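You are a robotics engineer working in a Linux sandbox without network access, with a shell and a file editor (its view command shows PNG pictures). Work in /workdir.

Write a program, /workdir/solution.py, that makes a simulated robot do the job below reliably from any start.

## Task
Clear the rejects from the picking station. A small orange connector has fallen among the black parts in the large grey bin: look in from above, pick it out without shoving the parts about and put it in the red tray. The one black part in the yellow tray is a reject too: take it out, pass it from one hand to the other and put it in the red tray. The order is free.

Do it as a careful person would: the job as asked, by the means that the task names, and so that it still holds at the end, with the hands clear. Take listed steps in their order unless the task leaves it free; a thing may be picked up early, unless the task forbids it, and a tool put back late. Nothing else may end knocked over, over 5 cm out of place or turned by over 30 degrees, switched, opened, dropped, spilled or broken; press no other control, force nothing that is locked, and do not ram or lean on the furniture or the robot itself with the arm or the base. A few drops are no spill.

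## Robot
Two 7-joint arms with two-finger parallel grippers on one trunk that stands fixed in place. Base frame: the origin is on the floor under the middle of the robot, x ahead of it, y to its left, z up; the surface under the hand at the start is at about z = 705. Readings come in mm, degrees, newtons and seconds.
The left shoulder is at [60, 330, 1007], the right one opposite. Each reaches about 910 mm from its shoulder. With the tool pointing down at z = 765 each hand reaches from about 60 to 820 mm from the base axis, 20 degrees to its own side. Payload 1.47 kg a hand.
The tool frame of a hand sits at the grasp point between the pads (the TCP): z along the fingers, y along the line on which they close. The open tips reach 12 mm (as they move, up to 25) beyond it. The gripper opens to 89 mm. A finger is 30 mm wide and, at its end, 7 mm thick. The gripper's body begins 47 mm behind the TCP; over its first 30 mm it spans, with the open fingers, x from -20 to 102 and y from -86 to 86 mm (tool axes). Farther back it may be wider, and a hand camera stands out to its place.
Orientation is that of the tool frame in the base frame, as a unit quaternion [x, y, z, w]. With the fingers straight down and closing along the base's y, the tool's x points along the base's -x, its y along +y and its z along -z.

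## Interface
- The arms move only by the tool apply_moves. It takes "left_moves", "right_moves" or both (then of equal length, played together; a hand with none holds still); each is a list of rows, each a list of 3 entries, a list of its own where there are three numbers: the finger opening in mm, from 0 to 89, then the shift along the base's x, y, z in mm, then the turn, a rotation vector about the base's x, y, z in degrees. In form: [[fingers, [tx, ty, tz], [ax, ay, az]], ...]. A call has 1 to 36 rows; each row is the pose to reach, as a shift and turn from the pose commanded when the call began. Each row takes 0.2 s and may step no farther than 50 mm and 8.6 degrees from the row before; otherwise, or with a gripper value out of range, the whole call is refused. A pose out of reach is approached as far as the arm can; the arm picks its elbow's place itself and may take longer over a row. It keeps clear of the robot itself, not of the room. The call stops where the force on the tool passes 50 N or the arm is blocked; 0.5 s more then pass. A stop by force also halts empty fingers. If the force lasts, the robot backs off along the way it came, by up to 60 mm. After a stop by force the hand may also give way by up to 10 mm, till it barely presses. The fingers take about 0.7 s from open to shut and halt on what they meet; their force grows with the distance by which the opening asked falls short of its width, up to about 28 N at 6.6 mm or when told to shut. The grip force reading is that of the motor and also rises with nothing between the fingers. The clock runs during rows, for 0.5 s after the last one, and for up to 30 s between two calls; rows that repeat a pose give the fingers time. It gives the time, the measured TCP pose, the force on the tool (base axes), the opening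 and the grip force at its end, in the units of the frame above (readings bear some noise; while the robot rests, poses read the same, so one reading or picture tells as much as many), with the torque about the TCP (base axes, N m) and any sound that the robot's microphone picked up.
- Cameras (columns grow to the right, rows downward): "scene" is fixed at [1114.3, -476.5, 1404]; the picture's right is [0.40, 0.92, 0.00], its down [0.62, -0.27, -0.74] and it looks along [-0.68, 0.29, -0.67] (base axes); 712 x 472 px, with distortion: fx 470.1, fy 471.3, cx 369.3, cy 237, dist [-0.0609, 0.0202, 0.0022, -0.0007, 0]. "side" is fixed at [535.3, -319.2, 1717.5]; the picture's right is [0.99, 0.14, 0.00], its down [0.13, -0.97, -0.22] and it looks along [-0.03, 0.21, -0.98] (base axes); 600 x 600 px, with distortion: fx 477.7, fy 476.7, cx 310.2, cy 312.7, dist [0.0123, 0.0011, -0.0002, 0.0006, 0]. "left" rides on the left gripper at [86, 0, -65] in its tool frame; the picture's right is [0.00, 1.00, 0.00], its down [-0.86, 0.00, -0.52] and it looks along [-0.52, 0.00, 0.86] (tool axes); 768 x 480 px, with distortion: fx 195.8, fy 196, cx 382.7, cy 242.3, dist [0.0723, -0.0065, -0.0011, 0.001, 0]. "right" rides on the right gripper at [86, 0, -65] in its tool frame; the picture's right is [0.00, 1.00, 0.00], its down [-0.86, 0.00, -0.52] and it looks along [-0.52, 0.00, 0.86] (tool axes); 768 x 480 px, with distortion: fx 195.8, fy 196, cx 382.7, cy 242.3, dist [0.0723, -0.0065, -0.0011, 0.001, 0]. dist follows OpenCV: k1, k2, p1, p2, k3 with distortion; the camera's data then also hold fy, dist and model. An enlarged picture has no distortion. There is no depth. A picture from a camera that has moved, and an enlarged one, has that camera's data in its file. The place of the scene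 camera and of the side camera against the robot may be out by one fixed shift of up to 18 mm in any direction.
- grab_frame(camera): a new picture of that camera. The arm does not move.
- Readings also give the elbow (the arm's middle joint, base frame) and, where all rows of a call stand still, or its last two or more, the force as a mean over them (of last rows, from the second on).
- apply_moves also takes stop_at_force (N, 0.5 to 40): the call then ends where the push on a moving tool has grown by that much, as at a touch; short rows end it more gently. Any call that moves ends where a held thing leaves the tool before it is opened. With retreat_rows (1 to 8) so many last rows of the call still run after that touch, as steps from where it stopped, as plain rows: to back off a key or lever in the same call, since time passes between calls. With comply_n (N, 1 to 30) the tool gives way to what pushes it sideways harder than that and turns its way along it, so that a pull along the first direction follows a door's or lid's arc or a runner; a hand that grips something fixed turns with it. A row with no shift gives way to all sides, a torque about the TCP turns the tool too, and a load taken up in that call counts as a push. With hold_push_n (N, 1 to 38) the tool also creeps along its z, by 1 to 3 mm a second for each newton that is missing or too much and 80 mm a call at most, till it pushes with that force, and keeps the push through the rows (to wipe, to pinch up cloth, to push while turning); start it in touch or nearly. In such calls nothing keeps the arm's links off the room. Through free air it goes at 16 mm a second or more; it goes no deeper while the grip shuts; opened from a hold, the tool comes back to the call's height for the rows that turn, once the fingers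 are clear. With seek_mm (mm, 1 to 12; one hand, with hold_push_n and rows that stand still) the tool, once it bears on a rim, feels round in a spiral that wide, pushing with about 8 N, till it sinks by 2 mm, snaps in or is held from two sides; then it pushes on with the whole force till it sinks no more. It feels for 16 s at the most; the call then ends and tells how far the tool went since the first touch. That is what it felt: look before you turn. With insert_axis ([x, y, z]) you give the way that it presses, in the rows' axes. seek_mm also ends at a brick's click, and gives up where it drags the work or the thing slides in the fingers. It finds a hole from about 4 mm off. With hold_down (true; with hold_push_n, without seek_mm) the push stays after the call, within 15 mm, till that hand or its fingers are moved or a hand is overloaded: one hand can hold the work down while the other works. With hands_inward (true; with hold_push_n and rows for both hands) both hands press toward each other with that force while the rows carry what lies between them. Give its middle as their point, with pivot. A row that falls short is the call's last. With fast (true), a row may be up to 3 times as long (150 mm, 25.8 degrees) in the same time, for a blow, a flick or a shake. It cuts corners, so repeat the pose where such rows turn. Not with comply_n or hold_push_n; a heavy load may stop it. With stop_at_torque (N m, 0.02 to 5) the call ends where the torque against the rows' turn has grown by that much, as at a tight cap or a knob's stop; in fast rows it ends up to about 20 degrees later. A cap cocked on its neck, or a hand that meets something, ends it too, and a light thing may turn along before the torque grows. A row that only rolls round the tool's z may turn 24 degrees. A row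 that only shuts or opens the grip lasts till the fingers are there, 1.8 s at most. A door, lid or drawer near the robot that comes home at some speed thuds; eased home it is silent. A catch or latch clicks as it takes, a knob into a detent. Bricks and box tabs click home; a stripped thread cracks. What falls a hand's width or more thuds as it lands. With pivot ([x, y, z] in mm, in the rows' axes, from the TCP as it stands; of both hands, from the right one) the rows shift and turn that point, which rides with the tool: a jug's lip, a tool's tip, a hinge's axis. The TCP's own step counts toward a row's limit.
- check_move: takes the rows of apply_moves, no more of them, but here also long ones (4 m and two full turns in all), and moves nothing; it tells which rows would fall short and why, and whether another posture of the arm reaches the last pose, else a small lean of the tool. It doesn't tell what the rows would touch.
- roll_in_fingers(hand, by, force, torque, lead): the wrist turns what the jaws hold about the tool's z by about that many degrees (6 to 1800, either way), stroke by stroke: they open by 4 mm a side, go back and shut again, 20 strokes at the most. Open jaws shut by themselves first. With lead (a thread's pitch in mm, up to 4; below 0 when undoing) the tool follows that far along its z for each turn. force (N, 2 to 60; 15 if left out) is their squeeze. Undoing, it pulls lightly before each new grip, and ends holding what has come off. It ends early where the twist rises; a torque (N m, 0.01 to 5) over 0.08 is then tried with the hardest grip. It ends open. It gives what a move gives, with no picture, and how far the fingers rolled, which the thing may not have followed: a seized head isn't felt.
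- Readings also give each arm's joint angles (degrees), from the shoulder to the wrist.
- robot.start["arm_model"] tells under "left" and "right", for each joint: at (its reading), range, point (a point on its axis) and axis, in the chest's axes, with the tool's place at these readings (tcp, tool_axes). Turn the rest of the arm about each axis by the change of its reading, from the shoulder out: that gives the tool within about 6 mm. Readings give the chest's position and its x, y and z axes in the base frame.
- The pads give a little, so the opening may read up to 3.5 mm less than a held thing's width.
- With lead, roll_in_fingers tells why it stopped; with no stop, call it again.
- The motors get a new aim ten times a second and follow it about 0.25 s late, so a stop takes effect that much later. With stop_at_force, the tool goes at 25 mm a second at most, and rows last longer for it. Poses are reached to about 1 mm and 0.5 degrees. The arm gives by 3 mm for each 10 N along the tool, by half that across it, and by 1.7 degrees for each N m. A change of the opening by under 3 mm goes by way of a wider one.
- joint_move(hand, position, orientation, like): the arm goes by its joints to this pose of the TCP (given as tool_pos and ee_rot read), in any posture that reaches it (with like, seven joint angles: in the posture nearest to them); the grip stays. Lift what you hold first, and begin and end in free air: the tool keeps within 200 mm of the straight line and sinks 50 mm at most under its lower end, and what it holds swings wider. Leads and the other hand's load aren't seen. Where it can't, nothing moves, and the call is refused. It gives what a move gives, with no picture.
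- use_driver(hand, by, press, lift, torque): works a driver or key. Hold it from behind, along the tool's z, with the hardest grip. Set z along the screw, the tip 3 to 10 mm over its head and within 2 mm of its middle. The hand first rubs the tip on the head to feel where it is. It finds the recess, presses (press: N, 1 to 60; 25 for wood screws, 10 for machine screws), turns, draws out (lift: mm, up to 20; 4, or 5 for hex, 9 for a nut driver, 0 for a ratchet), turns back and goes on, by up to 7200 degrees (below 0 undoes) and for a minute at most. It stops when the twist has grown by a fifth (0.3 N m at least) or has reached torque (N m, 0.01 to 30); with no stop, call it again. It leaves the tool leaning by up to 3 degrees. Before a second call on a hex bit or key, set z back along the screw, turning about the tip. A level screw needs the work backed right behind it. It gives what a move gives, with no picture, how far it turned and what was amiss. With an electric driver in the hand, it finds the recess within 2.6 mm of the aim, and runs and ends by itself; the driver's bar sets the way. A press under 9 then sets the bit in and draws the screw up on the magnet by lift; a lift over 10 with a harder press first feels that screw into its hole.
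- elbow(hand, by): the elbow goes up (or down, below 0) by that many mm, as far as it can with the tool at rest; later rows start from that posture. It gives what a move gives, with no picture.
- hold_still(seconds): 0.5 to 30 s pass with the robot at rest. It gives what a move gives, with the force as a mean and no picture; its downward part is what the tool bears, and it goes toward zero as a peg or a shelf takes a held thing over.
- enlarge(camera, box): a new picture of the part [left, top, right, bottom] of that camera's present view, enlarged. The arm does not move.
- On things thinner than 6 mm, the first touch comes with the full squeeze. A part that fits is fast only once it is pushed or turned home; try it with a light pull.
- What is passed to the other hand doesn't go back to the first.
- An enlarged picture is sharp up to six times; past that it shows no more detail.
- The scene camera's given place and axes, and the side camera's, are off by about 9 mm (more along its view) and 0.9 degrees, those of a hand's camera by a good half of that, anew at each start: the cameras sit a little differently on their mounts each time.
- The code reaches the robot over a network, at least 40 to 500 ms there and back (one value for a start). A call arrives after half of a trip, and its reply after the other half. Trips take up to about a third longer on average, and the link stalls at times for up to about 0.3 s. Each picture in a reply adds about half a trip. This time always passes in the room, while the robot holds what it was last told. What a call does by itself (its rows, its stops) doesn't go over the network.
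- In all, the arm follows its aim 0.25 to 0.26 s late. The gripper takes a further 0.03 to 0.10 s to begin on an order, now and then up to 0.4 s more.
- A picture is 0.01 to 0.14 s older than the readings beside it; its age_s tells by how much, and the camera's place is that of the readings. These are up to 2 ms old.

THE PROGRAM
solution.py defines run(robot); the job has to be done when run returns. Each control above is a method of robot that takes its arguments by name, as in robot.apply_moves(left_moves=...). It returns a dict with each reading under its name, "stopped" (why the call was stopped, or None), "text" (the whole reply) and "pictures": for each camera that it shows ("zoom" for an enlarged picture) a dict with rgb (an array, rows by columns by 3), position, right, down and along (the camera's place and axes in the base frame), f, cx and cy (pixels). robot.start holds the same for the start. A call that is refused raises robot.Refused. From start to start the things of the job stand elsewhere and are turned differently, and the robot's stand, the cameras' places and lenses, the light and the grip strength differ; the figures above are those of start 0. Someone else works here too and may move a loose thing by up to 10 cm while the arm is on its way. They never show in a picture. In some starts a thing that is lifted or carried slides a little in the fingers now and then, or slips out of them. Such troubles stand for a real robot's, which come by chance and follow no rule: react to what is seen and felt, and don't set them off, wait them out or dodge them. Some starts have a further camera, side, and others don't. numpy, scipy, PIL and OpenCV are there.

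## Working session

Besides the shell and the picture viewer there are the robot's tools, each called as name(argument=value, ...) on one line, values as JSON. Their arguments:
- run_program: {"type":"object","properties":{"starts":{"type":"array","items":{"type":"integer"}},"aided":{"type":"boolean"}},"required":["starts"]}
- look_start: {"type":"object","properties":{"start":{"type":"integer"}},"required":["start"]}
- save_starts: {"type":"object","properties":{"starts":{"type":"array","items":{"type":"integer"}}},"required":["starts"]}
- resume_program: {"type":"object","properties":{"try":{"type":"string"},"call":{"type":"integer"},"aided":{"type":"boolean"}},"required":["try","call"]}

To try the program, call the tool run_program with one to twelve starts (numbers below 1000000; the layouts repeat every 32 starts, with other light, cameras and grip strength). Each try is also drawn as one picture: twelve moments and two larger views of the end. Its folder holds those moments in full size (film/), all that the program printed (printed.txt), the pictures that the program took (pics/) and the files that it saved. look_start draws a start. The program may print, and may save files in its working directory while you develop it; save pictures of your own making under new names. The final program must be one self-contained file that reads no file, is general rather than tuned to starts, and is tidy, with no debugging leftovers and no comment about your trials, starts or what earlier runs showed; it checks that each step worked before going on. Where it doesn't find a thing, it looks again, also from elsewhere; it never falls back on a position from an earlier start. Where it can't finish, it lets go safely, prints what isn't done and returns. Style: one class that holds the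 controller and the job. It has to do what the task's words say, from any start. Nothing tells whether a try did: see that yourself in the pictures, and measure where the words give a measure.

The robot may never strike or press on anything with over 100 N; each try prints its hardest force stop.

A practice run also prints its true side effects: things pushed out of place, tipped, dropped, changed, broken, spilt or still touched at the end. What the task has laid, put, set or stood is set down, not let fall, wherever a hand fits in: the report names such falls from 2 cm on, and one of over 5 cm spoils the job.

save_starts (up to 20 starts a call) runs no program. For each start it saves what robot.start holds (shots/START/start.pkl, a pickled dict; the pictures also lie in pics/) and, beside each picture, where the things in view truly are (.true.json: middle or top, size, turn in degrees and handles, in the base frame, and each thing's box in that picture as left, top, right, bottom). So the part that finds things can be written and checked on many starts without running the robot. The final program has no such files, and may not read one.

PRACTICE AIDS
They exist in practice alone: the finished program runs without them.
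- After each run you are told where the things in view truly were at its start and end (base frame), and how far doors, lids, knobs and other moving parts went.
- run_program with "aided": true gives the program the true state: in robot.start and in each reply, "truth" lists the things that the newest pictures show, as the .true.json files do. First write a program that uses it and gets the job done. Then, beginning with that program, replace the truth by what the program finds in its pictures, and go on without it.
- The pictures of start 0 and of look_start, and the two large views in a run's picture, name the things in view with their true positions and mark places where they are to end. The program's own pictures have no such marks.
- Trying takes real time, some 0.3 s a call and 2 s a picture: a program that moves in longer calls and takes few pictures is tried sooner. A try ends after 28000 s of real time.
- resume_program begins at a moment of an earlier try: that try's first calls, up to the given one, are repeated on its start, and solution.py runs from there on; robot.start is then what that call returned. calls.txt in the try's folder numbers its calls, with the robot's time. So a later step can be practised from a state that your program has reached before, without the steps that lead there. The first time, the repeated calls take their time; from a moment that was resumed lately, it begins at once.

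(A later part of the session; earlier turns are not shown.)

run_program(starts=[2,3,12,13,14,15,16,18,19,20,21], aided=true)

```text
start 2: the program ran to its end; ended at 165 s after 67 calls; force stops 0; side effects: none; picture: runs/008_start2/film.png
truly, at the start (base frame, mm): orange connector middle [864.0, -245.0, 817.0], turned 49.0 degrees; red tray middle [387.0, -359.0, 722.0], turned -88.0 degrees; cracked plastic part middle [500.0, -40.0, 729.0], turned -90.0 degrees; black plastic part middle [552.0, -398.0, 729.0], turned -70.0 degrees; yellow tray middle [500.0, -40.0, 722.0], turned -90.0 degrees; black plastic part middle [550.0, -490.0, 729.0], turned -20.0 degrees; black plastic part middle [626.0, -400.0, 729.0], turned 30.0 degrees; blue tray middle [590.0, -445.0, 722.0], turned -90.0 degrees; parts scale middle [360.0, -601.0, 714.0], turned -90.0 degrees; yellow test button middle [535.0, 335.0, 752.0], slid to -0.0 (shut 0.0, open 4.0)
truly, at the end (base frame, mm): orange connector middle [864.0, -250.0, 816.0], turned 42.0 degrees; red tray middle [387.0, -359.0, 722.0], turned -88.0 degrees; cracked plastic part middle [420.0, -360.0, 729.0], turned -48.0 degrees; parts scale middle [360.0, -601.0, 714.0], turned -90.0 degrees; black plastic part middle [550.0, -490.0, 729.0], turned -20.0 degrees; yellow test button middle [535.0, 335.0, 752.0], slid to -0.0 (shut 0.0, open 4.0); black plastic part middle [552.0, -398.0, 729.0], turned -70.0 degrees; parts scale tare button middle [274.0, -656.0, 724.0], slid to -0.0 (shut 0.0, open 2.0); blue tray middle [590.0, -445.0, 722.0], turned -90.0 degrees; tester air valve middle [539.0, 420.0, 758.0], turned to 0.0 degrees (shut 0.0, open 90.0); black plastic part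 middle [626.0, -400.0, 729.0], turned 30.0 degrees; yellow tray middle [500.0, -40.0, 722.0], turned -90.0 degrees
truly, parts that move: yellow test button slides from 0 (shut) to 4 (open) mm: -0 at the start, -0 to -0 on the way, -0 at the end; tester air valve turns from 0 (shut) to 90 (open) degrees: 0 at the start, 0 to 0 on the way, 0 at the end; parts scale tare button slides from 0 (shut) to 2 (open) mm: -0 at the start, -0 to -0 on the way, -0 at the end
['[21 48s] Trouble: the right hand has no clear way.', '[21 48s] Trouble: the right hand has no clear way.', '[21 48s] Trouble: the right hand has no clear way.', '[34 81s] Trouble: the part has moved.', '[67 164s] Not done: the connector has not been set down in the red tray.'] cpu 24

start 3: the program ran to its end; ended at 167 s after 75 calls; force stops 0; side effects: none; picture: runs/008_start3/film.png
truly, at the start (base frame, mm): orange connector middle [864.0, -245.0, 817.0], turned 49.0 degrees; red tray middle [397.0, -320.0, 722.0], turned -2.0 degrees; cracked plastic part middle [500.0, -40.0, 729.0], turned -90.0 degrees; black plastic part middle [552.0, -398.0, 729.0], turned -70.0 degrees; yellow tray middle [500.0, -40.0, 722.0], turned -90.0 degrees; black plastic part middle [550.0, -490.0, 729.0], turned -20.0 degrees; black plastic part middle [626.0, -400.0, 729.0], turned 30.0 degrees; blue tray middle [590.0, -445.0, 722.0], turned -90.0 degrees; parts scale middle [360.0, -601.0, 714.0], turned -90.0 degrees; yellow test button middle [535.0, 335.0, 752.0], slid to -0.0 (shut 0.0, open 4.0)
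truly, at the end (base frame, mm): orange connector middle [408.0, -354.0, 724.0], turned 174.0 degrees; red tray middle [397.0, -320.0, 722.0], turned -2.0 degrees; cracked plastic part middle [393.0, -290.0, 729.0], turned 61.0 degrees; parts scale middle [360.0, -601.0, 714.0], turned -90.0 degrees; black plastic part middle [550.0, -490.0, 729.0], turned -20.0 degrees; yellow test button middle [535.0, 335.0, 752.0], slid to -0.0 (shut 0.0, open 4.0); black plastic part middle [552.0, -398.0, 729.0], turned -70.0 degrees; parts scale tare button middle [274.0, -656.0, 724.0], slid to -0.0 (shut 0.0, open 2.0); blue tray middle [590.0, -445.0, 722.0], turned -90.0 degrees; tester air valve middle [539.0, 420.0, 758.0], turned to 0.0 degrees (shut 0.0, open 90.0); black plastic part middle [626.0, -400.0, 729.0], turned 30.0 degrees; yellow tray middle [500.0, -40.0, 722.0], turned -90.0 degrees
truly, parts that move: yellow test button slides from 0 (shut) to 4 (open) mm: -0 at the start, -0 to -0 on the way, -0 at the end; tester air valve turns from 0 (shut) to 90 (open) degrees: 0 at the start, 0 to 0 on the way, 0 at the end; parts scale tare button slides from 0 (shut) to 2 (open) mm: -0 at the start, -0 to -0 on the way, -0 at the end
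['[43 88s] Trouble: the part has moved.', '[75 167s] Both rejects lie in the red tray.'] cpu 20

start 12: the program ran to its end; ended at 140 s after 57 calls; force stops 0; side effects: none; picture: runs/008_start12/film.png
truly, at the start (base frame, mm): orange connector middle [864.0, -245.0, 817.0], turned 49.0 degrees; red tray middle [567.0, -241.0, 722.0], turned 98.0 degrees; cracked plastic part middle [500.0, -40.0, 729.0], turned -90.0 degrees; black plastic part middle [552.0, -398.0, 729.0], turned -70.0 degrees; yellow tray middle [500.0, -40.0, 722.0], turned -90.0 degrees; black plastic part middle [550.0, -490.0, 729.0], turned -20.0 degrees; black plastic part middle [626.0, -400.0, 729.0], turned 30.0 degrees; blue tray middle [590.0, -445.0, 722.0], turned -90.0 degrees; yellow test button middle [535.0, 335.0, 752.0], slid to -0.0 (shut 0.0, open 4.0); parts scale middle [360.0, -601.0, 714.0], turned -90.0 degrees; black plastic part middle [756.0, -426.0, 771.0], turned -130.0 degrees; black plastic part middle [744.0, -372.0, 750.0], turned -93.0 degrees; black plastic part middle [786.0, -375.0, 774.0], turned 128.0 degrees; black plastic part middle [750.0, -513.0, 743.0], turned -66.0 degrees; black plastic part middle [757.0, -421.0, 731.0], turned 51.0 degrees; black plastic part middle [797.0, -462.0, 777.0], turned 116.0 degrees
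truly, at the end (base frame, mm): orange connector middle [864.0, -250.0, 816.0], turned 44.0 degrees; red tray middle [568.0, -241.0, 722.0], turned 98.0 degrees; cracked plastic part middle [533.0, -251.0, 729.0], turned -13.0 degrees; parts scale middle [360.0, -601.0, 714.0], turned -90.0 degrees; black plastic part middle [550.0, -490.0, 729.0], turned -20.0 degrees; black plastic part middle [552.0, -398.0, 729.0], turned -70.0 degrees; parts scale tare button middle [274.0, -656.0, 724.0], slid to -0.0 (shut 0.0, open 2.0); blue tray middle [590.0, -445.0, 722.0], turned -90.0 degrees; black plastic part middle [626.0, -400.0, 729.0], turned 30.0 degrees; yellow tray middle [500.0, -40.0, 722.0], turned -90.0 degrees
truly, parts that move: yellow test button slides from 0 (shut) to 4 (open) mm: -0 at the start, -0 to -0 on the way, -0 at the end; tester air valve turns from 0 (shut) to 90 (open) degrees: 0 at the start, 0 to 0 on the way, 0 at the end; parts scale tare button slides from 0 (shut) to 2 (open) mm: -0 at the start, -0 to -0 on the way, -0 at the end
['[21 45s] Trouble: the right hand has no clear way.', '[21 45s] Trouble: the right hand has no clear way.', '[21 45s] Trouble: the right hand has no clear way.', '[21 45s] Trouble: the right hand has no clear way.', '[57 140s] Not done: the connector has not been set down in the red tray.'] cpu 19

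start 13: the program ran to its end; ended at 192 s after 75 calls; force stops 0; side effects: none; picture: runs/008_start13/film.png
truly, at the start (base frame, mm): orange connector middle [864.0, -245.0, 817.0], turned 49.0 degrees; red tray middle [390.0, -359.0, 722.0], turned -63.0 degrees; cracked plastic part middle [500.0, -40.0, 729.0], turned -90.0 degrees; black plastic part middle [552.0, -398.0, 729.0], turned -70.0 degrees; black plastic part middle [550.0, -490.0, 729.0], turned -20.0 degrees; black plastic part middle [626.0, -400.0, 729.0], turned 30.0 degrees; blue tray middle [590.0, -445.0, 722.0], turned -90.0 degrees; yellow tray middle [500.0, -40.0, 722.0], turned -90.0 degrees; parts scale middle [360.0, -601.0, 714.0], turned -90.0 degrees; black plastic part middle [744.0, -372.0, 750.0], turned -93.0 degrees; black plastic part middle [756.0, -426.0, 771.0], turned -130.0 degrees; black plastic part middle [770.0, -277.0, 783.0], turned 126.0 degrees; black plastic part middle [749.0, -298.0, 744.0], turned 59.0 degrees; black plastic part middle [786.0, -375.0, 774.0], turned 128.0 degrees; black plastic part middle [751.0, -177.0, 766.0], turned 17.0 degrees; black plastic part middle [750.0, -216.0, 742.0], turned -165.0 degrees
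truly, at the end (base frame, mm): orange connector middle [416.0, -386.0, 724.0], turned -156.0 degrees; red tray middle [390.0, -359.0, 722.0], turned -63.0 degrees; cracked plastic part middle [377.0, -332.0, 729.0], turned -115.0 degrees; black plastic part middle [550.0, -490.0, 729.0], turned -20.0 degrees; parts scale middle [360.0, -601.0, 714.0], turned -90.0 degrees; black plastic part middle [552.0, -398.0, 729.0], turned -70.0 degrees; yellow test button middle [535.0, 335.0, 752.0], slid to -0.0 (shut 0.0, open 4.0); blue tray middle [590.0, -445.0, 722.0], turned -90.0 degrees; parts scale tare button middle [274.0, -656.0, 724.0], slid to -0.0 (shut 0.0, open 2.0); black plastic part middle [626.0, -400.0, 729.0], turned 30.0 degrees; yellow tray middle [500.0, -40.0, 722.0], turned -90.0 degrees; black plastic part middle [756.0, -426.0, 771.0], turned -130.0 degrees
truly, parts that move: yellow test button slides from 0 (shut) to 4 (open) mm: -0 at the start, -0 to -0 on the way, -0 at the end; tester air valve turns from 0 (shut) to 90 (open) degrees: 0 at the start, 0 to 0 on the way, 0 at the end; parts scale tare button slides from 0 (shut) to 2 (open) mm: -0 at the start, -0 to -0 on the way, -0 at the end
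['[43 102s] Trouble: the part has moved.', '[75 192s] Both rejects lie in the red tray.'] cpu 21

start 14: the program ran to its end; ended at 157 s after 66 calls; force stops 0; side effects: none; picture: runs/008_start14/film.png
truly, at the start (base frame, mm): orange connector middle [864.0, -295.0, 817.0], turned 49.0 degrees; red tray middle [398.0, -391.0, 722.0], turned 93.0 degrees; cracked plastic part middle [500.0, -90.0, 729.0], turned -90.0 degrees; yellow tray middle [500.0, -90.0, 722.0], turned -90.0 degrees; black plastic part middle [552.0, -448.0, 729.0], turned -70.0 degrees; black plastic part middle [550.0, -540.0, 729.0], turned -20.0 degrees; black plastic part middle [626.0, -450.0, 729.0], turned 30.0 degrees; blue tray middle [590.0, -495.0, 722.0], turned -90.0 degrees; yellow test button middle [535.0, 285.0, 752.0], slid to -0.0 (shut 0.0, open 4.0); parts scale middle [360.0, -651.0, 714.0], turned -90.0 degrees; black plastic part middle [767.0, -107.0, 765.0], turned -100.0 degrees; black plastic part middle [756.0, -476.0, 771.0], turned -130.0 degrees; black plastic part middle [744.0, -422.0, 750.0], turned -93.0 degrees; black plastic part middle [770.0, -327.0, 783.0], turned 126.0 degrees; black plastic part middle [786.0, -425.0, 774.0], turned 128.0 degrees; black plastic part middle [749.0, -348.0, 744.0], turned 59.0 degrees
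truly, at the end (base frame, mm): orange connector middle [409.0, -424.0, 724.0], turned 179.0 degrees; red tray middle [398.0, -391.0, 722.0], turned 93.0 degrees; cracked plastic part middle [395.0, -362.0, 729.0], turned -127.0 degrees; yellow test button middle [535.0, 285.0, 752.0], slid to -0.0 (shut 0.0, open 4.0); black plastic part middle [552.0, -448.0, 729.0], turned -70.0 degrees; black plastic part middle [550.0, -540.0, 729.0], turned -20.0 degrees; tester air valve middle [538.0, 370.0, 758.0], turned to 0.0 degrees (shut 0.0, open 90.0); parts scale middle [360.0, -651.0, 714.0], turned -90.0 degrees; blue tray middle [590.0, -495.0, 722.0], turned -90.0 degrees; black plastic part middle [626.0, -450.0, 729.0], turned 30.0 degrees; parts scale tare button middle [274.0, -706.0, 724.0], slid to -0.0 (shut 0.0, open 2.0); yellow tray middle [500.0, -90.0, 722.0], turned -90.0 degrees
truly, parts that move: yellow test button slides from 0 (shut) to 4 (open) mm: -0 at the start, -0 to -0 on the way, -0 at the end; tester air valve turns from 0 (shut) to 90 (open) degrees: 0 at the start, 0 to 0 on the way, 0 at the end; parts scale tare button slides from 0 (shut) to 2 (open) mm: -0 at the start, -0 to -0 on the way, -0 at the end
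['[66 157s] Both rejects lie in the red tray.'] cpu 19

start 15: the program ran to its end; ended at 161 s after 66 calls; force stops 0; side effects: none; picture: runs/008_start15/film.png
truly, at the start (base frame, mm): orange connector middle [864.0, -195.0, 817.0], turned 49.0 degrees; red tray middle [394.0, -316.0, 722.0], turned 102.0 degrees; cracked plastic part middle [500.0, 10.0, 729.0], turned -90.0 degrees; yellow tray middle [500.0, 10.0, 722.0], turned -90.0 degrees; black plastic part middle [767.0, -7.0, 765.0], turned -100.0 degrees; black plastic part middle [751.0, -127.0, 766.0], turned 17.0 degrees; black plastic part middle [552.0, -348.0, 729.0], turned -70.0 degrees; black plastic part middle [775.0, -42.0, 731.0], turned 18.0 degrees; yellow test button middle [535.0, 385.0, 752.0], slid to -0.0 (shut 0.0, open 4.0); black plastic part middle [550.0, -440.0, 729.0], turned -20.0 degrees; black plastic part middle [750.0, -166.0, 742.0], turned -165.0 degrees; black plastic part middle [808.0, -76.0, 753.0], turned -42.0 degrees; black plastic part middle [626.0, -350.0, 729.0], turned 30.0 degrees; blue tray middle [590.0, -395.0, 722.0], turned -90.0 degrees; black plastic part middle [795.0, -121.0, 731.0], turned -160.0 degrees; black plastic part middle [792.0, -190.0, 784.0], turned -30.0 degrees
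truly, at the end (base frame, mm): orange connector middle [397.0, -279.0, 724.0], turned -162.0 degrees; red tray middle [394.0, -316.0, 722.0], turned 102.0 degrees; cracked plastic part middle [395.0, -346.0, 729.0], turned -106.0 degrees; parts scale middle [360.0, -551.0, 714.0], turned -90.0 degrees; black plastic part middle [550.0, -440.0, 729.0], turned -20.0 degrees; parts scale tare button middle [274.0, -606.0, 724.0], slid to -0.0 (shut 0.0, open 2.0); black plastic part middle [552.0, -348.0, 729.0], turned -70.0 degrees; yellow test button middle [535.0, 385.0, 752.0], slid to -0.0 (shut 0.0, open 4.0); blue tray middle [590.0, -395.0, 722.0], turned -90.0 degrees; yellow tray middle [500.0, 10.0, 722.0], turned -90.0 degrees; black plastic part middle [626.0, -350.0, 729.0], turned 30.0 degrees; tester air valve middle [539.0, 470.0, 758.0], turned to 0.0 degrees (shut 0.0, open 90.0); red power switch middle [550.0, -757.0, 770.0], turned to 90.0 degrees (shut 0.0, open 90.0)
truly, parts that move: yellow test button slides from 0 (shut) to 4 (open) mm: -0 at the start, -0 to -0 on the way, -0 at the end; tester air valve turns from 0 (shut) to 90 (open) degrees: 0 at the start, 0 to 0 on the way, 0 at the end; parts scale tare button slides from 0 (shut) to 2 (open) mm: -0 at the start, -0 to -0 on the way, -0 at the end; red power switch turns from 0 (shut) to 90 (open) degrees: 90 at the start, 90 to 90 on the way, 90 at the end
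['[66 161s] Both rejects lie in the red tray.'] cpu 19

start 16: the program ran to its end; ended at 152 s after 66 calls; force stops 0; side effects: none; picture: runs/008_start16/film.png
truly, at the start (base frame, mm): orange connector middle [864.0, -294.0, 817.0], turned 49.0 degrees; red tray middle [386.0, -324.0, 722.0], turned 94.0 degrees; cracked plastic part middle [500.0, -90.0, 729.0], turned -90.0 degrees; yellow tray middle [500.0, -90.0, 722.0], turned -90.0 degrees; black plastic part middle [552.0, -448.0, 729.0], turned -70.0 degrees; black plastic part middle [550.0, -540.0, 729.0], turned -20.0 degrees; yellow test button middle [535.0, 285.0, 752.0], slid to -0.0 (shut 0.0, open 4.0); blue tray middle [590.0, -495.0, 722.0], turned -90.0 degrees; parts scale middle [360.0, -651.0, 714.0], turned -90.0 degrees; black plastic part middle [626.0, -450.0, 729.0], turned 30.0 degrees; black plastic part middle [767.0, -107.0, 765.0], turned -100.0 degrees; parts scale tare button middle [274.0, -706.0, 724.0], slid to -0.0 (shut 0.0, open 2.0); tester air valve middle [538.0, 370.0, 758.0], turned to 0.0 degrees (shut 0.0, open 90.0); black plastic part middle [775.0, -142.0, 731.0], turned 18.0 degrees; black plastic part middle [751.0, -227.0, 766.0], turned 17.0 degrees
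truly, at the end (base frame, mm): orange connector middle [396.0, -357.0, 724.0], turned 180.0 degrees; red tray middle [386.0, -324.0, 722.0], turned 94.0 degrees; cracked plastic part middle [381.0, -294.0, 729.0], turned 54.0 degrees; yellow test button middle [535.0, 285.0, 752.0], slid to -0.0 (shut 0.0, open 4.0); black plastic part middle [552.0, -448.0, 729.0], turned -70.0 degrees; black plastic part middle [550.0, -540.0, 729.0], turned -20.0 degrees; tester air valve middle [538.0, 370.0, 758.0], turned to 0.0 degrees (shut 0.0, open 90.0); parts scale middle [360.0, -651.0, 714.0], turned -90.0 degrees; blue tray middle [590.0, -495.0, 722.0], turned -90.0 degrees; black plastic part middle [626.0, -450.0, 729.0], turned 30.0 degrees; parts scale tare button middle [274.0, -706.0, 724.0], slid to -0.0 (shut 0.0, open 2.0); yellow tray middle [500.0, -90.0, 722.0], turned -90.0 degrees
truly, parts that move: yellow test button slides from 0 (shut) to 4 (open) mm: -0 at the start, -0 to -0 on the way, -0 at the end; parts scale tare button slides from 0 (shut) to 2 (open) mm: -0 at the start, -0 to -0 on the way, -0 at the end; tester air valve turns from 0 (shut) to 90 (open) degrees: 0 at the start, 0 to 0 on the way, 0 at the end
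['[66 152s] Both rejects lie in the red tray.'] cpu 19

start 18: the program ran to its end; ended at 162 s after 66 calls; force stops 0; side effects: none; picture: runs/008_start18/film.png
truly, at the start (base frame, mm): orange connector middle [864.0, -244.0, 817.0], turned 49.0 degrees; red tray middle [349.0, -247.0, 722.0], turned -71.0 degrees; cracked plastic part middle [500.0, -40.0, 729.0], turned -90.0 degrees; black plastic part middle [552.0, -398.0, 729.0], turned -70.0 degrees; black plastic part middle [550.0, -490.0, 729.0], turned -20.0 degrees; yellow tray middle [500.0, -40.0, 722.0], turned -90.0 degrees; black plastic part middle [626.0, -400.0, 729.0], turned 30.0 degrees; blue tray middle [590.0, -445.0, 722.0], turned -90.0 degrees; parts scale middle [360.0, -601.0, 714.0], turned -90.0 degrees; black plastic part middle [767.0, -57.0, 765.0], turned -100.0 degrees; black plastic part middle [751.0, -177.0, 766.0], turned 17.0 degrees; black plastic part middle [745.0, -372.0, 750.0], turned -93.0 degrees; black plastic part middle [756.0, -426.0, 771.0], turned -130.0 degrees; yellow test button middle [535.0, 335.0, 752.0], slid to -0.0 (shut 0.0, open 4.0); black plastic part middle [775.0, -92.0, 731.0], turned 18.0 degrees; black plastic part middle [770.0, -277.0, 783.0], turned 126.0 degrees
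truly, at the end (base frame, mm): orange connector middle [348.0, -213.0, 724.0], turned -158.0 degrees; red tray middle [349.0, -247.0, 722.0], turned -71.0 degrees; cracked plastic part middle [356.0, -278.0, 729.0], turned -111.0 degrees; parts scale middle [360.0, -601.0, 714.0], turned -90.0 degrees; black plastic part middle [550.0, -490.0, 729.0], turned -20.0 degrees; yellow test button middle [535.0, 335.0, 752.0], slid to -0.0 (shut 0.0, open 4.0); black plastic part middle [552.0, -398.0, 729.0], turned -70.0 degrees; parts scale tare button middle [274.0, -656.0, 724.0], slid to -0.0 (shut 0.0, open 2.0); blue tray middle [590.0, -445.0, 722.0], turned -90.0 degrees; tester air valve middle [538.0, 420.0, 758.0], turned to 0.0 degrees (shut 0.0, open 90.0); black plastic part middle [626.0, -400.0, 729.0], turned 30.0 degrees; yellow tray middle [500.0, -40.0, 722.0], turned -90.0 degrees
truly, parts that move: yellow test button slides from 0 (shut) to 4 (open) mm: -0 at the start, -0 to -0 on the way, -0 at the end; parts scale tare button slides from 0 (shut) to 2 (open) mm: -0 at the start, -0 to -0 on the way, -0 at the end; tester air valve turns from 0 (shut) to 90 (open) degrees: 0 at the start, 0 to 0 on the way, 0 at the end
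['[66 162s] Both rejects lie in the red tray.'] cpu 19

start 19: the program ran to its end; ended at 134 s after 57 calls; force stops 0; side effects: none; picture: runs/008_start19/film.png
truly, at the start (base frame, mm): orange connector middle [864.0, -245.0, 817.0], turned 49.0 degrees; red tray middle [501.0, -238.0, 722.0], turned -100.0 degrees; cracked plastic part middle [500.0, -40.0, 729.0], turned -90.0 degrees; yellow tray middle [500.0, -40.0, 722.0], turned -90.0 degrees; black plastic part middle [552.0, -398.0, 729.0], turned -70.0 degrees; yellow test button middle [535.0, 335.0, 752.0], slid to -0.0 (shut 0.0, open 4.0); black plastic part middle [626.0, -400.0, 729.0], turned 30.0 degrees; black plastic part middle [550.0, -490.0, 729.0], turned -20.0 degrees
truly, at the end (base frame, mm): orange connector middle [864.0, -249.0, 816.0], turned 43.0 degrees; red tray middle [501.0, -238.0, 722.0], turned -100.0 degrees; cracked plastic part middle [532.0, -245.0, 729.0], turned -49.0 degrees; parts scale middle [360.0, -601.0, 714.0], turned -90.0 degrees; yellow test button middle [535.0, 335.0, 752.0], slid to -0.0 (shut 0.0, open 4.0); black plastic part middle [550.0, -490.0, 729.0], turned -20.0 degrees; black plastic part middle [552.0, -398.0, 729.0], turned -70.0 degrees; parts scale tare button middle [274.0, -656.0, 724.0], slid to -0.0 (shut 0.0, open 2.0); blue tray middle [590.0, -445.0, 722.0], turned -90.0 degrees; tester air valve middle [539.0, 420.0, 758.0], turned to 0.0 degrees (shut 0.0, open 90.0); black plastic part middle [626.0, -400.0, 729.0], turned 30.0 degrees; yellow tray middle [500.0, -40.0, 722.0], turned -90.0 degrees
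truly, parts that move: yellow test button slides from 0 (shut) to 4 (open) mm: -0 at the start, -0 to -0 on the way, -0 at the end; tester air valve turns from 0 (shut) to 90 (open) degrees: 0 at the start, 0 to 0 on the way, 0 at the end; parts scale tare button slides from 0 (shut) to 2 (open) mm: -0 at the start, -0 to -0 on the way, -0 at the end
['[21 44s] Trouble: the right hand has no clear way.', '[21 44s] Trouble: the right hand has no clear way.', '[21 44s] Trouble: the right hand has no clear way.', '[21 44s] Trouble: the right hand has no clear way.', '[57 134s] Not done: the connector has not been set down in the red tray.'] cpu 18

start 20: the program ran to its end; ended at 153 s after 66 calls; force stops 0; side effects: none; picture: runs/008_start20/film.png
truly, at the start (base frame, mm): orange connector middle [864.0, -295.0, 817.0], turned 49.0 degrees; red tray middle [327.0, -335.0, 722.0], turned -18.0 degrees; cracked plastic part middle [500.0, -90.0, 729.0], turned -90.0 degrees; yellow tray middle [500.0, -90.0, 722.0], turned -90.0 degrees; black plastic part middle [552.0, -448.0, 729.0], turned -70.0 degrees; black plastic part middle [550.0, -540.0, 729.0], turned -20.0 degrees; black plastic part middle [767.0, -107.0, 765.0], turned -100.0 degrees; blue tray middle [590.0, -495.0, 722.0], turned -90.0 degrees; black plastic part middle [626.0, -450.0, 729.0], turned 30.0 degrees; parts scale middle [360.0, -651.0, 714.0], turned -90.0 degrees; black plastic part middle [751.0, -227.0, 766.0], turned 17.0 degrees; black plastic part middle [775.0, -142.0, 731.0], turned 18.0 degrees; yellow test button middle [535.0, 285.0, 752.0], slid to -0.0 (shut 0.0, open 4.0); black plastic part middle [808.0, -176.0, 753.0], turned -42.0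 degrees; parts scale tare button middle [274.0, -706.0, 724.0], slid to -0.0 (shut 0.0, open 2.0); black plastic part middle [750.0, -266.0, 742.0], turned -165.0 degrees
truly, at the end (base frame, mm): orange connector middle [348.0, -307.0, 724.0], turned 164.0 degrees; red tray middle [329.0, -335.0, 722.0], turned -19.0 degrees; cracked plastic part middle [314.0, -365.0, 729.0], turned 62.0 degrees; yellow test button middle [535.0, 285.0, 752.0], slid to -0.0 (shut 0.0, open 4.0); black plastic part middle [552.0, -448.0, 729.0], turned -70.0 degrees; black plastic part middle [550.0, -540.0, 729.0], turned -20.0 degrees; tester air valve middle [538.0, 370.0, 758.0], turned to 0.0 degrees (shut 0.0, open 90.0); parts scale middle [360.0, -651.0, 714.0], turned -90.0 degrees; blue tray middle [590.0, -495.0, 722.0], turned -90.0 degrees; black plastic part middle [626.0, -450.0, 729.0], turned 30.0 degrees; parts scale tare button middle [274.0, -706.0, 724.0], slid to -0.0 (shut 0.0, open 2.0); yellow tray middle [500.0, -90.0, 722.0], turned -90.0 degrees
truly, parts that move: yellow test button slides from 0 (shut) to 4 (open) mm: -0 at the start, -0 to -0 on the way, -0 at the end; parts scale tare button slides from 0 (shut) to 2 (open) mm: -0 at the start, -0 to -0 on the way, -0 at the end; tester air valve turns from 0 (shut) to 90 (open) degrees: 0 at the start, 0 to 0 on the way, 0 at the end
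['[66 153s] Both rejects lie in the red tray.'] cpu 20

start 21: the program ran to its end; ended at 173 s after 75 calls; force stops 0; side effects: none; picture: runs/008_start21/film.png
truly, at the start (base frame, mm): orange connector middle [864.0, -195.0, 817.0], turned 49.0 degrees; red tray middle [379.0, -265.0, 722.0], turned 180.0 degrees; cracked plastic part middle [500.0, 10.0, 729.0], turned -90.0 degrees; yellow tray middle [500.0, 10.0, 722.0], turned -90.0 degrees; black plastic part middle [552.0, -348.0, 729.0], turned -70.0 degrees; black plastic part middle [550.0, -440.0, 729.0], turned -20.0 degrees; blue tray middle [590.0, -395.0, 722.0], turned -90.0 degrees; black plastic part middle [626.0, -350.0, 729.0], turned 30.0 degrees; parts scale middle [360.0, -551.0, 714.0], turned -90.0 degrees; black plastic part middle [767.0, -7.0, 765.0], turned -100.0 degrees; parts scale tare button middle [274.0, -606.0, 724.0], slid to -0.0 (shut 0.0, open 2.0); black plastic part middle [751.0, -127.0, 766.0], turned 17.0 degrees; black plastic part middle [775.0, -42.0, 731.0], turned 18.0 degrees; black plastic part middle [744.0, -322.0, 750.0], turned -93.0 degrees; black plastic part middle [756.0, -376.0, 771.0], turned -130.0 degrees; yellow test button middle [535.0, 385.0, 752.0], slid to -0.0 (shut 0.0, open 4.0)
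truly, at the end (base frame, mm): orange connector middle [388.0, -296.0, 724.0], turned 177.0 degrees; red tray middle [379.0, -265.0, 722.0], turned 180.0 degrees; cracked plastic part middle [378.0, -233.0, 729.0], turned 89.0 degrees; parts scale middle [360.0, -551.0, 714.0], turned -90.0 degrees; black plastic part middle [550.0, -440.0, 729.0], turned -20.0 degrees; parts scale tare button middle [274.0, -606.0, 724.0], slid to -0.0 (shut 0.0, open 2.0); black plastic part middle [552.0, -348.0, 729.0], turned -70.0 degrees; blue tray middle [590.0, -395.0, 722.0], turned -90.0 degrees; yellow tray middle [500.0, 10.0, 722.0], turned -90.0 degrees; black plastic part middle [626.0, -350.0, 729.0], turned 30.0 degrees; tester air valve middle [539.0, 470.0, 758.0], turned to 0.0 degrees (shut 0.0, open 90.0); red power switch middle [550.0, -757.0, 770.0], turned to 90.0 degrees (shut 0.0, open 90.0)
truly, parts that move: parts scale tare button slides from 0 (shut) to 2 (open) mm: -0 at the start, -0 to -0 on the way, -0 at the end; yellow test button slides from 0 (shut) to 4 (open) mm: -0 at the start, -0 to -0 on the way, -0 at the end; tester air valve turns from 0 (shut) to 90 (open) degrees: 0 at the start, 0 to 0 on the way, 0 at the end; red power switch turns from 0 (shut) to 90 (open) degrees: 90 at the start, 90 to 90 on the way, 90 at the end
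['[43 93s] Trouble: the part has moved.', '[75 172s] Both rejects lie in the red tray.'] cpu 23
```

```bash
cd /workdir; for s in 2 12 19; do echo "=== $s"; cat runs/008_start$s/notes.txt | cut -c1-220 | head -50; done
```

```text
=== 2
[9 17s] mount left [-0.17 -0.11 -1.54] 0.71
[9 17s] mount right [0.22 1.91 5.13] 0.72
[9 17s] bin [ 705.45 -292.27    0.16] 0.96
[9 17s] tray blue [ 590.27 -446.81  704.95] 0.55 1.08
[9 17s] tray yellow [500.86 -42.34 705.05] 0.45 1.14
[9 17s] tray red [ 386.41 -360.28  704.89] 2.22 0.71
[15 33s] located connector [ 851.92 -248.99  813.58] [0.95 0.25 0.2 ] [-0.15 -0.22  0.96] 0.38
[15 33s] grasp connector [ 852.94 -248.67  831.42] [0.9  0.2  0.39] [ 0.23 -0.97 -0.01] [ 0.37  0.1  -0.92] 42.90 3.49 13.76
[17 37s] correction [ 0.53  0.38 -0.19] -2.16
[20 45s] gripped connector 30.50 [0.4, 0.7, -0.4]
[21 48s] PRINT Trouble: the right hand has no clear way.
[21 48s] PRINT Trouble: the right hand has no clear way.
[21 48s] PRINT Trouble: the right hand has no clear way.
[21 48s] PRINT Trouble: the right hand has no clear way.
[21 48s] PRINT Trouble: the right hand has no clear way.
[21 48s] PRINT Trouble: the right hand has no clear way.
[21 48s] PRINT Trouble: the right hand has no clear way.
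[21 48s] PRINT Trouble: the right hand has no clear way.
[21 48s] PRINT Trouble: the right hand has no clear way.
[21 48s] PRINT Trouble: the right hand has no clear way.
[21 48s] PRINT Trouble: the right hand has no clear way.
[21 48s] PRINT Trouble: the right hand has no clear way.
[21 48s] PRINT Trouble: the right hand has no clear way.
[22 55s] STOP stopped in row 17 (right hand): the force on the tool changed by as much as was asked; the commanded pose now lies on the row's line, as far along as the tool got
[32 76s] tray yellow [498.37 -37.99 704.92] 89.86 0.30
[32 76s] located part [498.11 -37.95 732.96] [ 0.01  1.   -0.07] [-0.06  0.07  1.  ] 0.33
[32 76s] grasp part [498.11 -37.95 736.66] [ 0.77 -0.64  0.  ] [-0.64 -0.77  0.  ] [ 0.  0. -1.] 76.00 0.33 33.73
[34 81s] PRINT Trouble: the part has moved.
[41 91s] tray yellow [497.8  -37.59 704.71] 89.90 0.41
[41 91s] located part [518.13 -15.15 733.7 ] [0.98 0.17 0.02] [-0.04  0.07  1.  ] 0.30
[41 91s] grasp part [518.13 -15.15 737.4 ] [ 0.64 -0.77  0.  ] [-0.77 -0.64  0.  ] [ 0.  0. -1.] 76.00 1.13 13.55
[44 98s] correction [-0.1   1.32  0.75] 0.92
[47 106s] gripped part 61.50 [-0.2, 0.3, 0.4]
[52 126s] gripped part 61.20 [2.7, -0.9, -0.1]
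[57 141s] tray red [ 385.75 -359.99  704.64] 2.23 0.62
[57 141s] place part [ 422.1  -360.01  729.04] [1.   0.04 0.  ] [ 0.  0. -1.] 4.00 10.42 0
[59 144s] tray check red 2.42
[61 152s] STOP stopped in row 19 (right hand): the force on the tool changed by as much as was asked; the commanded pose now lies on the row's line, as far along as the tool got
[61 152s] set down 1.36 [0.1, -0.2, 0.5]
[66 161s] tray red [ 385.63 -359.99  704.64] 2.19 0.59
[67 164s] PRINT Not done: the connector has not been set down in the red tray.
=== 12
[9 16s] mount left [ 3.82 -1.19  3.58] 0.73
[9 16s] mount right [-0.37  3.16  2.84] 0.84
[9 16s] bin [ 706.39 -292.23    0.18] 0.88
[9 16s] tray blue [ 593.62 -446.07  704.94] 0.26 0.92
[9 16s] tray yellow [505.09 -42.27 705.06] 0.47 1.09
[9 16s] tray red [ 570.57 -243.25  705.18] 7.55 1.17
[15 31s] located connector [ 854.4  -248.98  813.44] [0.94 0.25 0.22] [-0.17 -0.21  0.96] 0.46
[15 31s] grasp connector [ 854.39 -248.7   831.41] [0.88 0.19 0.43] [ 0.22 -0.98 -0.  ] [ 0.42  0.09 -0.9 ] 42.88 3.02 9.41
[17 34s] correction [ 0.13  0.36 -0.06] -2.47
[20 42s] gripped connector 30.00 [-0.2, 0.5, 0.1]
[21 45s] PRINT Trouble: the right hand has no clear way.
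[21 45s] PRINT Trouble: the right hand has no clear way.
[21 45s] PRINT Trouble: the right hand has no clear way.
[21 45s] PRINT Trouble: the right hand has no clear way.
[21 45s] PRINT Trouble: the right hand has no clear way.
[21 45s] PRINT Trouble: the right hand has no clear way.
[21 45s] PRINT Trouble: the right hand has no clear way.
[21 45s] PRINT Trouble: the right hand has no clear way.
[21 45s] PRINT Trouble: the right hand has no clear way.
[21 45s] PRINT Trouble: the right hand has no clear way.
[21 45s] PRINT Trouble: the right hand has no clear way.
[21 45s] PRINT Trouble: the right hand has no clear way.
[21 45s] PRINT Trouble: the right hand has no clear way.
[22 51s] STOP stopped in row 12 (right hand): the force on the tool changed by as much as was asked; the commanded pose now lies on the row's line, as far along as the tool got
[32 72s] tray yellow [499.4  -38.37 704.99] 89.94 0.37
[32 72s] located part [498.84 -38.33 734.28] [-0.39  0.92 -0.05] [-0.08  0.02  1.  ] 0.34
[32 72s] grasp part [498.84 -38.33 737.98] [ 0.94 -0.34  0.  ] [-0.34 -0.94  0.  ] [ 0.  0. -1.] 76.00 0.98 29.13
[34 76s] correction [-0.99 -0.04  0.63] 0.87
[37 84s] gripped part 61.20 [0.6, 0.3, -0.4]
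[42 102s] gripped part 61.90 [0.7, 0.0, -0.1]
[47 117s] tray red [ 568.73 -242.26  704.99] 7.74 0.70
[47 117s] place part [ 535.22 -249.61  729.22] [0.99 0.13 0.  ] [ 0. -0. -1.] 4.32 10.21 0
[49 120s] tray check red 4.95
[51 128s] STOP stopped in row 18 (right hand): the force on the tool changed by as much as was asked; the commanded pose now lies on the row's line, as far along as the tool got
[51 128s] set down 0.78 [0.4, -0.9, 1.2]
[56 136s] tray red [ 569.05 -243.08  705.  ] 7.71 0.67
[57 140s] PRINT Not done: the connector has not been set down in the red tray.
=== 19
[9 15s] mount left [ 1.69  6.12 -0.88] 0.73
[9 15s] mount right [-4.75  2.23  1.36] 0.69
[9 15s] bin [ 706.15 -290.21   -0.45] 0.93
[9 15s] tray blue [ 588.3  -446.96  704.96] 89.94 1.44
[9 15s] tray yellow [502.43 -40.13 705.06] 89.88 1.04
[9 15s] tray red [ 500.75 -239.56  705.05] 79.65 0.76
[15 30s] located connector [ 851.26 -247.65  812.89] [0.95 0.24 0.21] [-0.16 -0.22  0.96] 0.50
[15 30s] grasp connector [ 852.32 -247.41  830.72] [0.9  0.2  0.39] [ 0.22 -0.98 -0.01] [ 0.37  0.1  -0.92] 42.62 3.24 12.13
[17 33s] correction [ 0.56 -0.46 -0.14] -0.71
[20 41s] gripped connector 30.10 [0.0, 0.0, 1.2]
[21 44s] PRINT Trouble: the right hand has no clear way.
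[21 44s] PRINT Trouble: the right hand has no clear way.
[21 44s] PRINT Trouble: the right hand has no clear way.
[21 44s] PRINT Trouble: the right hand has no clear way.
[21 44s] PRINT Trouble: the right hand has no clear way.
[21 44s] PRINT Trouble: the right hand has no clear way.
[21 44s] PRINT Trouble: the right hand has no clear way.
[21 44s] PRINT Trouble: the right hand has no clear way.
[21 44s] PRINT Trouble: the right hand has no clear way.
[21 44s] PRINT Trouble: the right hand has no clear way.
[21 44s] PRINT Trouble: the right hand has no clear way.
[21 44s] PRINT Trouble: the right hand has no clear way.
[21 44s] PRINT Trouble: the right hand has no clear way.
[22 50s] STOP stopped in row 18 (right hand): the force on the tool changed by as much as was asked; the commanded pose now lies on the row's line, as far along as the tool got
[32 69s] tray yellow [500.58 -39.76 705.13] 89.75 0.35
[32 69s] located part [500.11 -39.23 734.49] [ 0.7   0.71 -0.  ] [-0.06  0.07  1.  ] 0.35
[32 69s] grasp part [500.11 -39.23 738.19] [ 0.77 -0.64  0.  ] [-0.64 -0.77  0.  ] [ 0.  0. -1.] 76.00 0.33 33.21
[34 72s] correction [-1.02  0.78  0.81] 0.93
[37 80s] gripped part 60.50 [0.2, 0.5, 2.3]
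[42 98s] gripped part 62.00 [1.8, -0.6, -0.9]
[47 112s] tray red [ 499.86 -239.29  704.81] 79.48 0.45
[47 112s] place part [ 533.68 -247.22  729.02] [ 0.98 -0.18  0.  ] [ 0. -0. -1.] 5.03 10.31 0
[49 115s] tray check red 2.20
[51 122s] STOP stopped in row 18 (right hand): the force on the tool changed by as much as was asked; the commanded pose now lies on the row's line, as far along as the tool got
[51 122s] set down 0.98 [0.0, 0.3, -0.1]
[56 130s] tray red [ 500.24 -239.17  704.76] 79.62 0.59
[57 134s] PRINT Not done: the connector has not been set down in the red tray.
```

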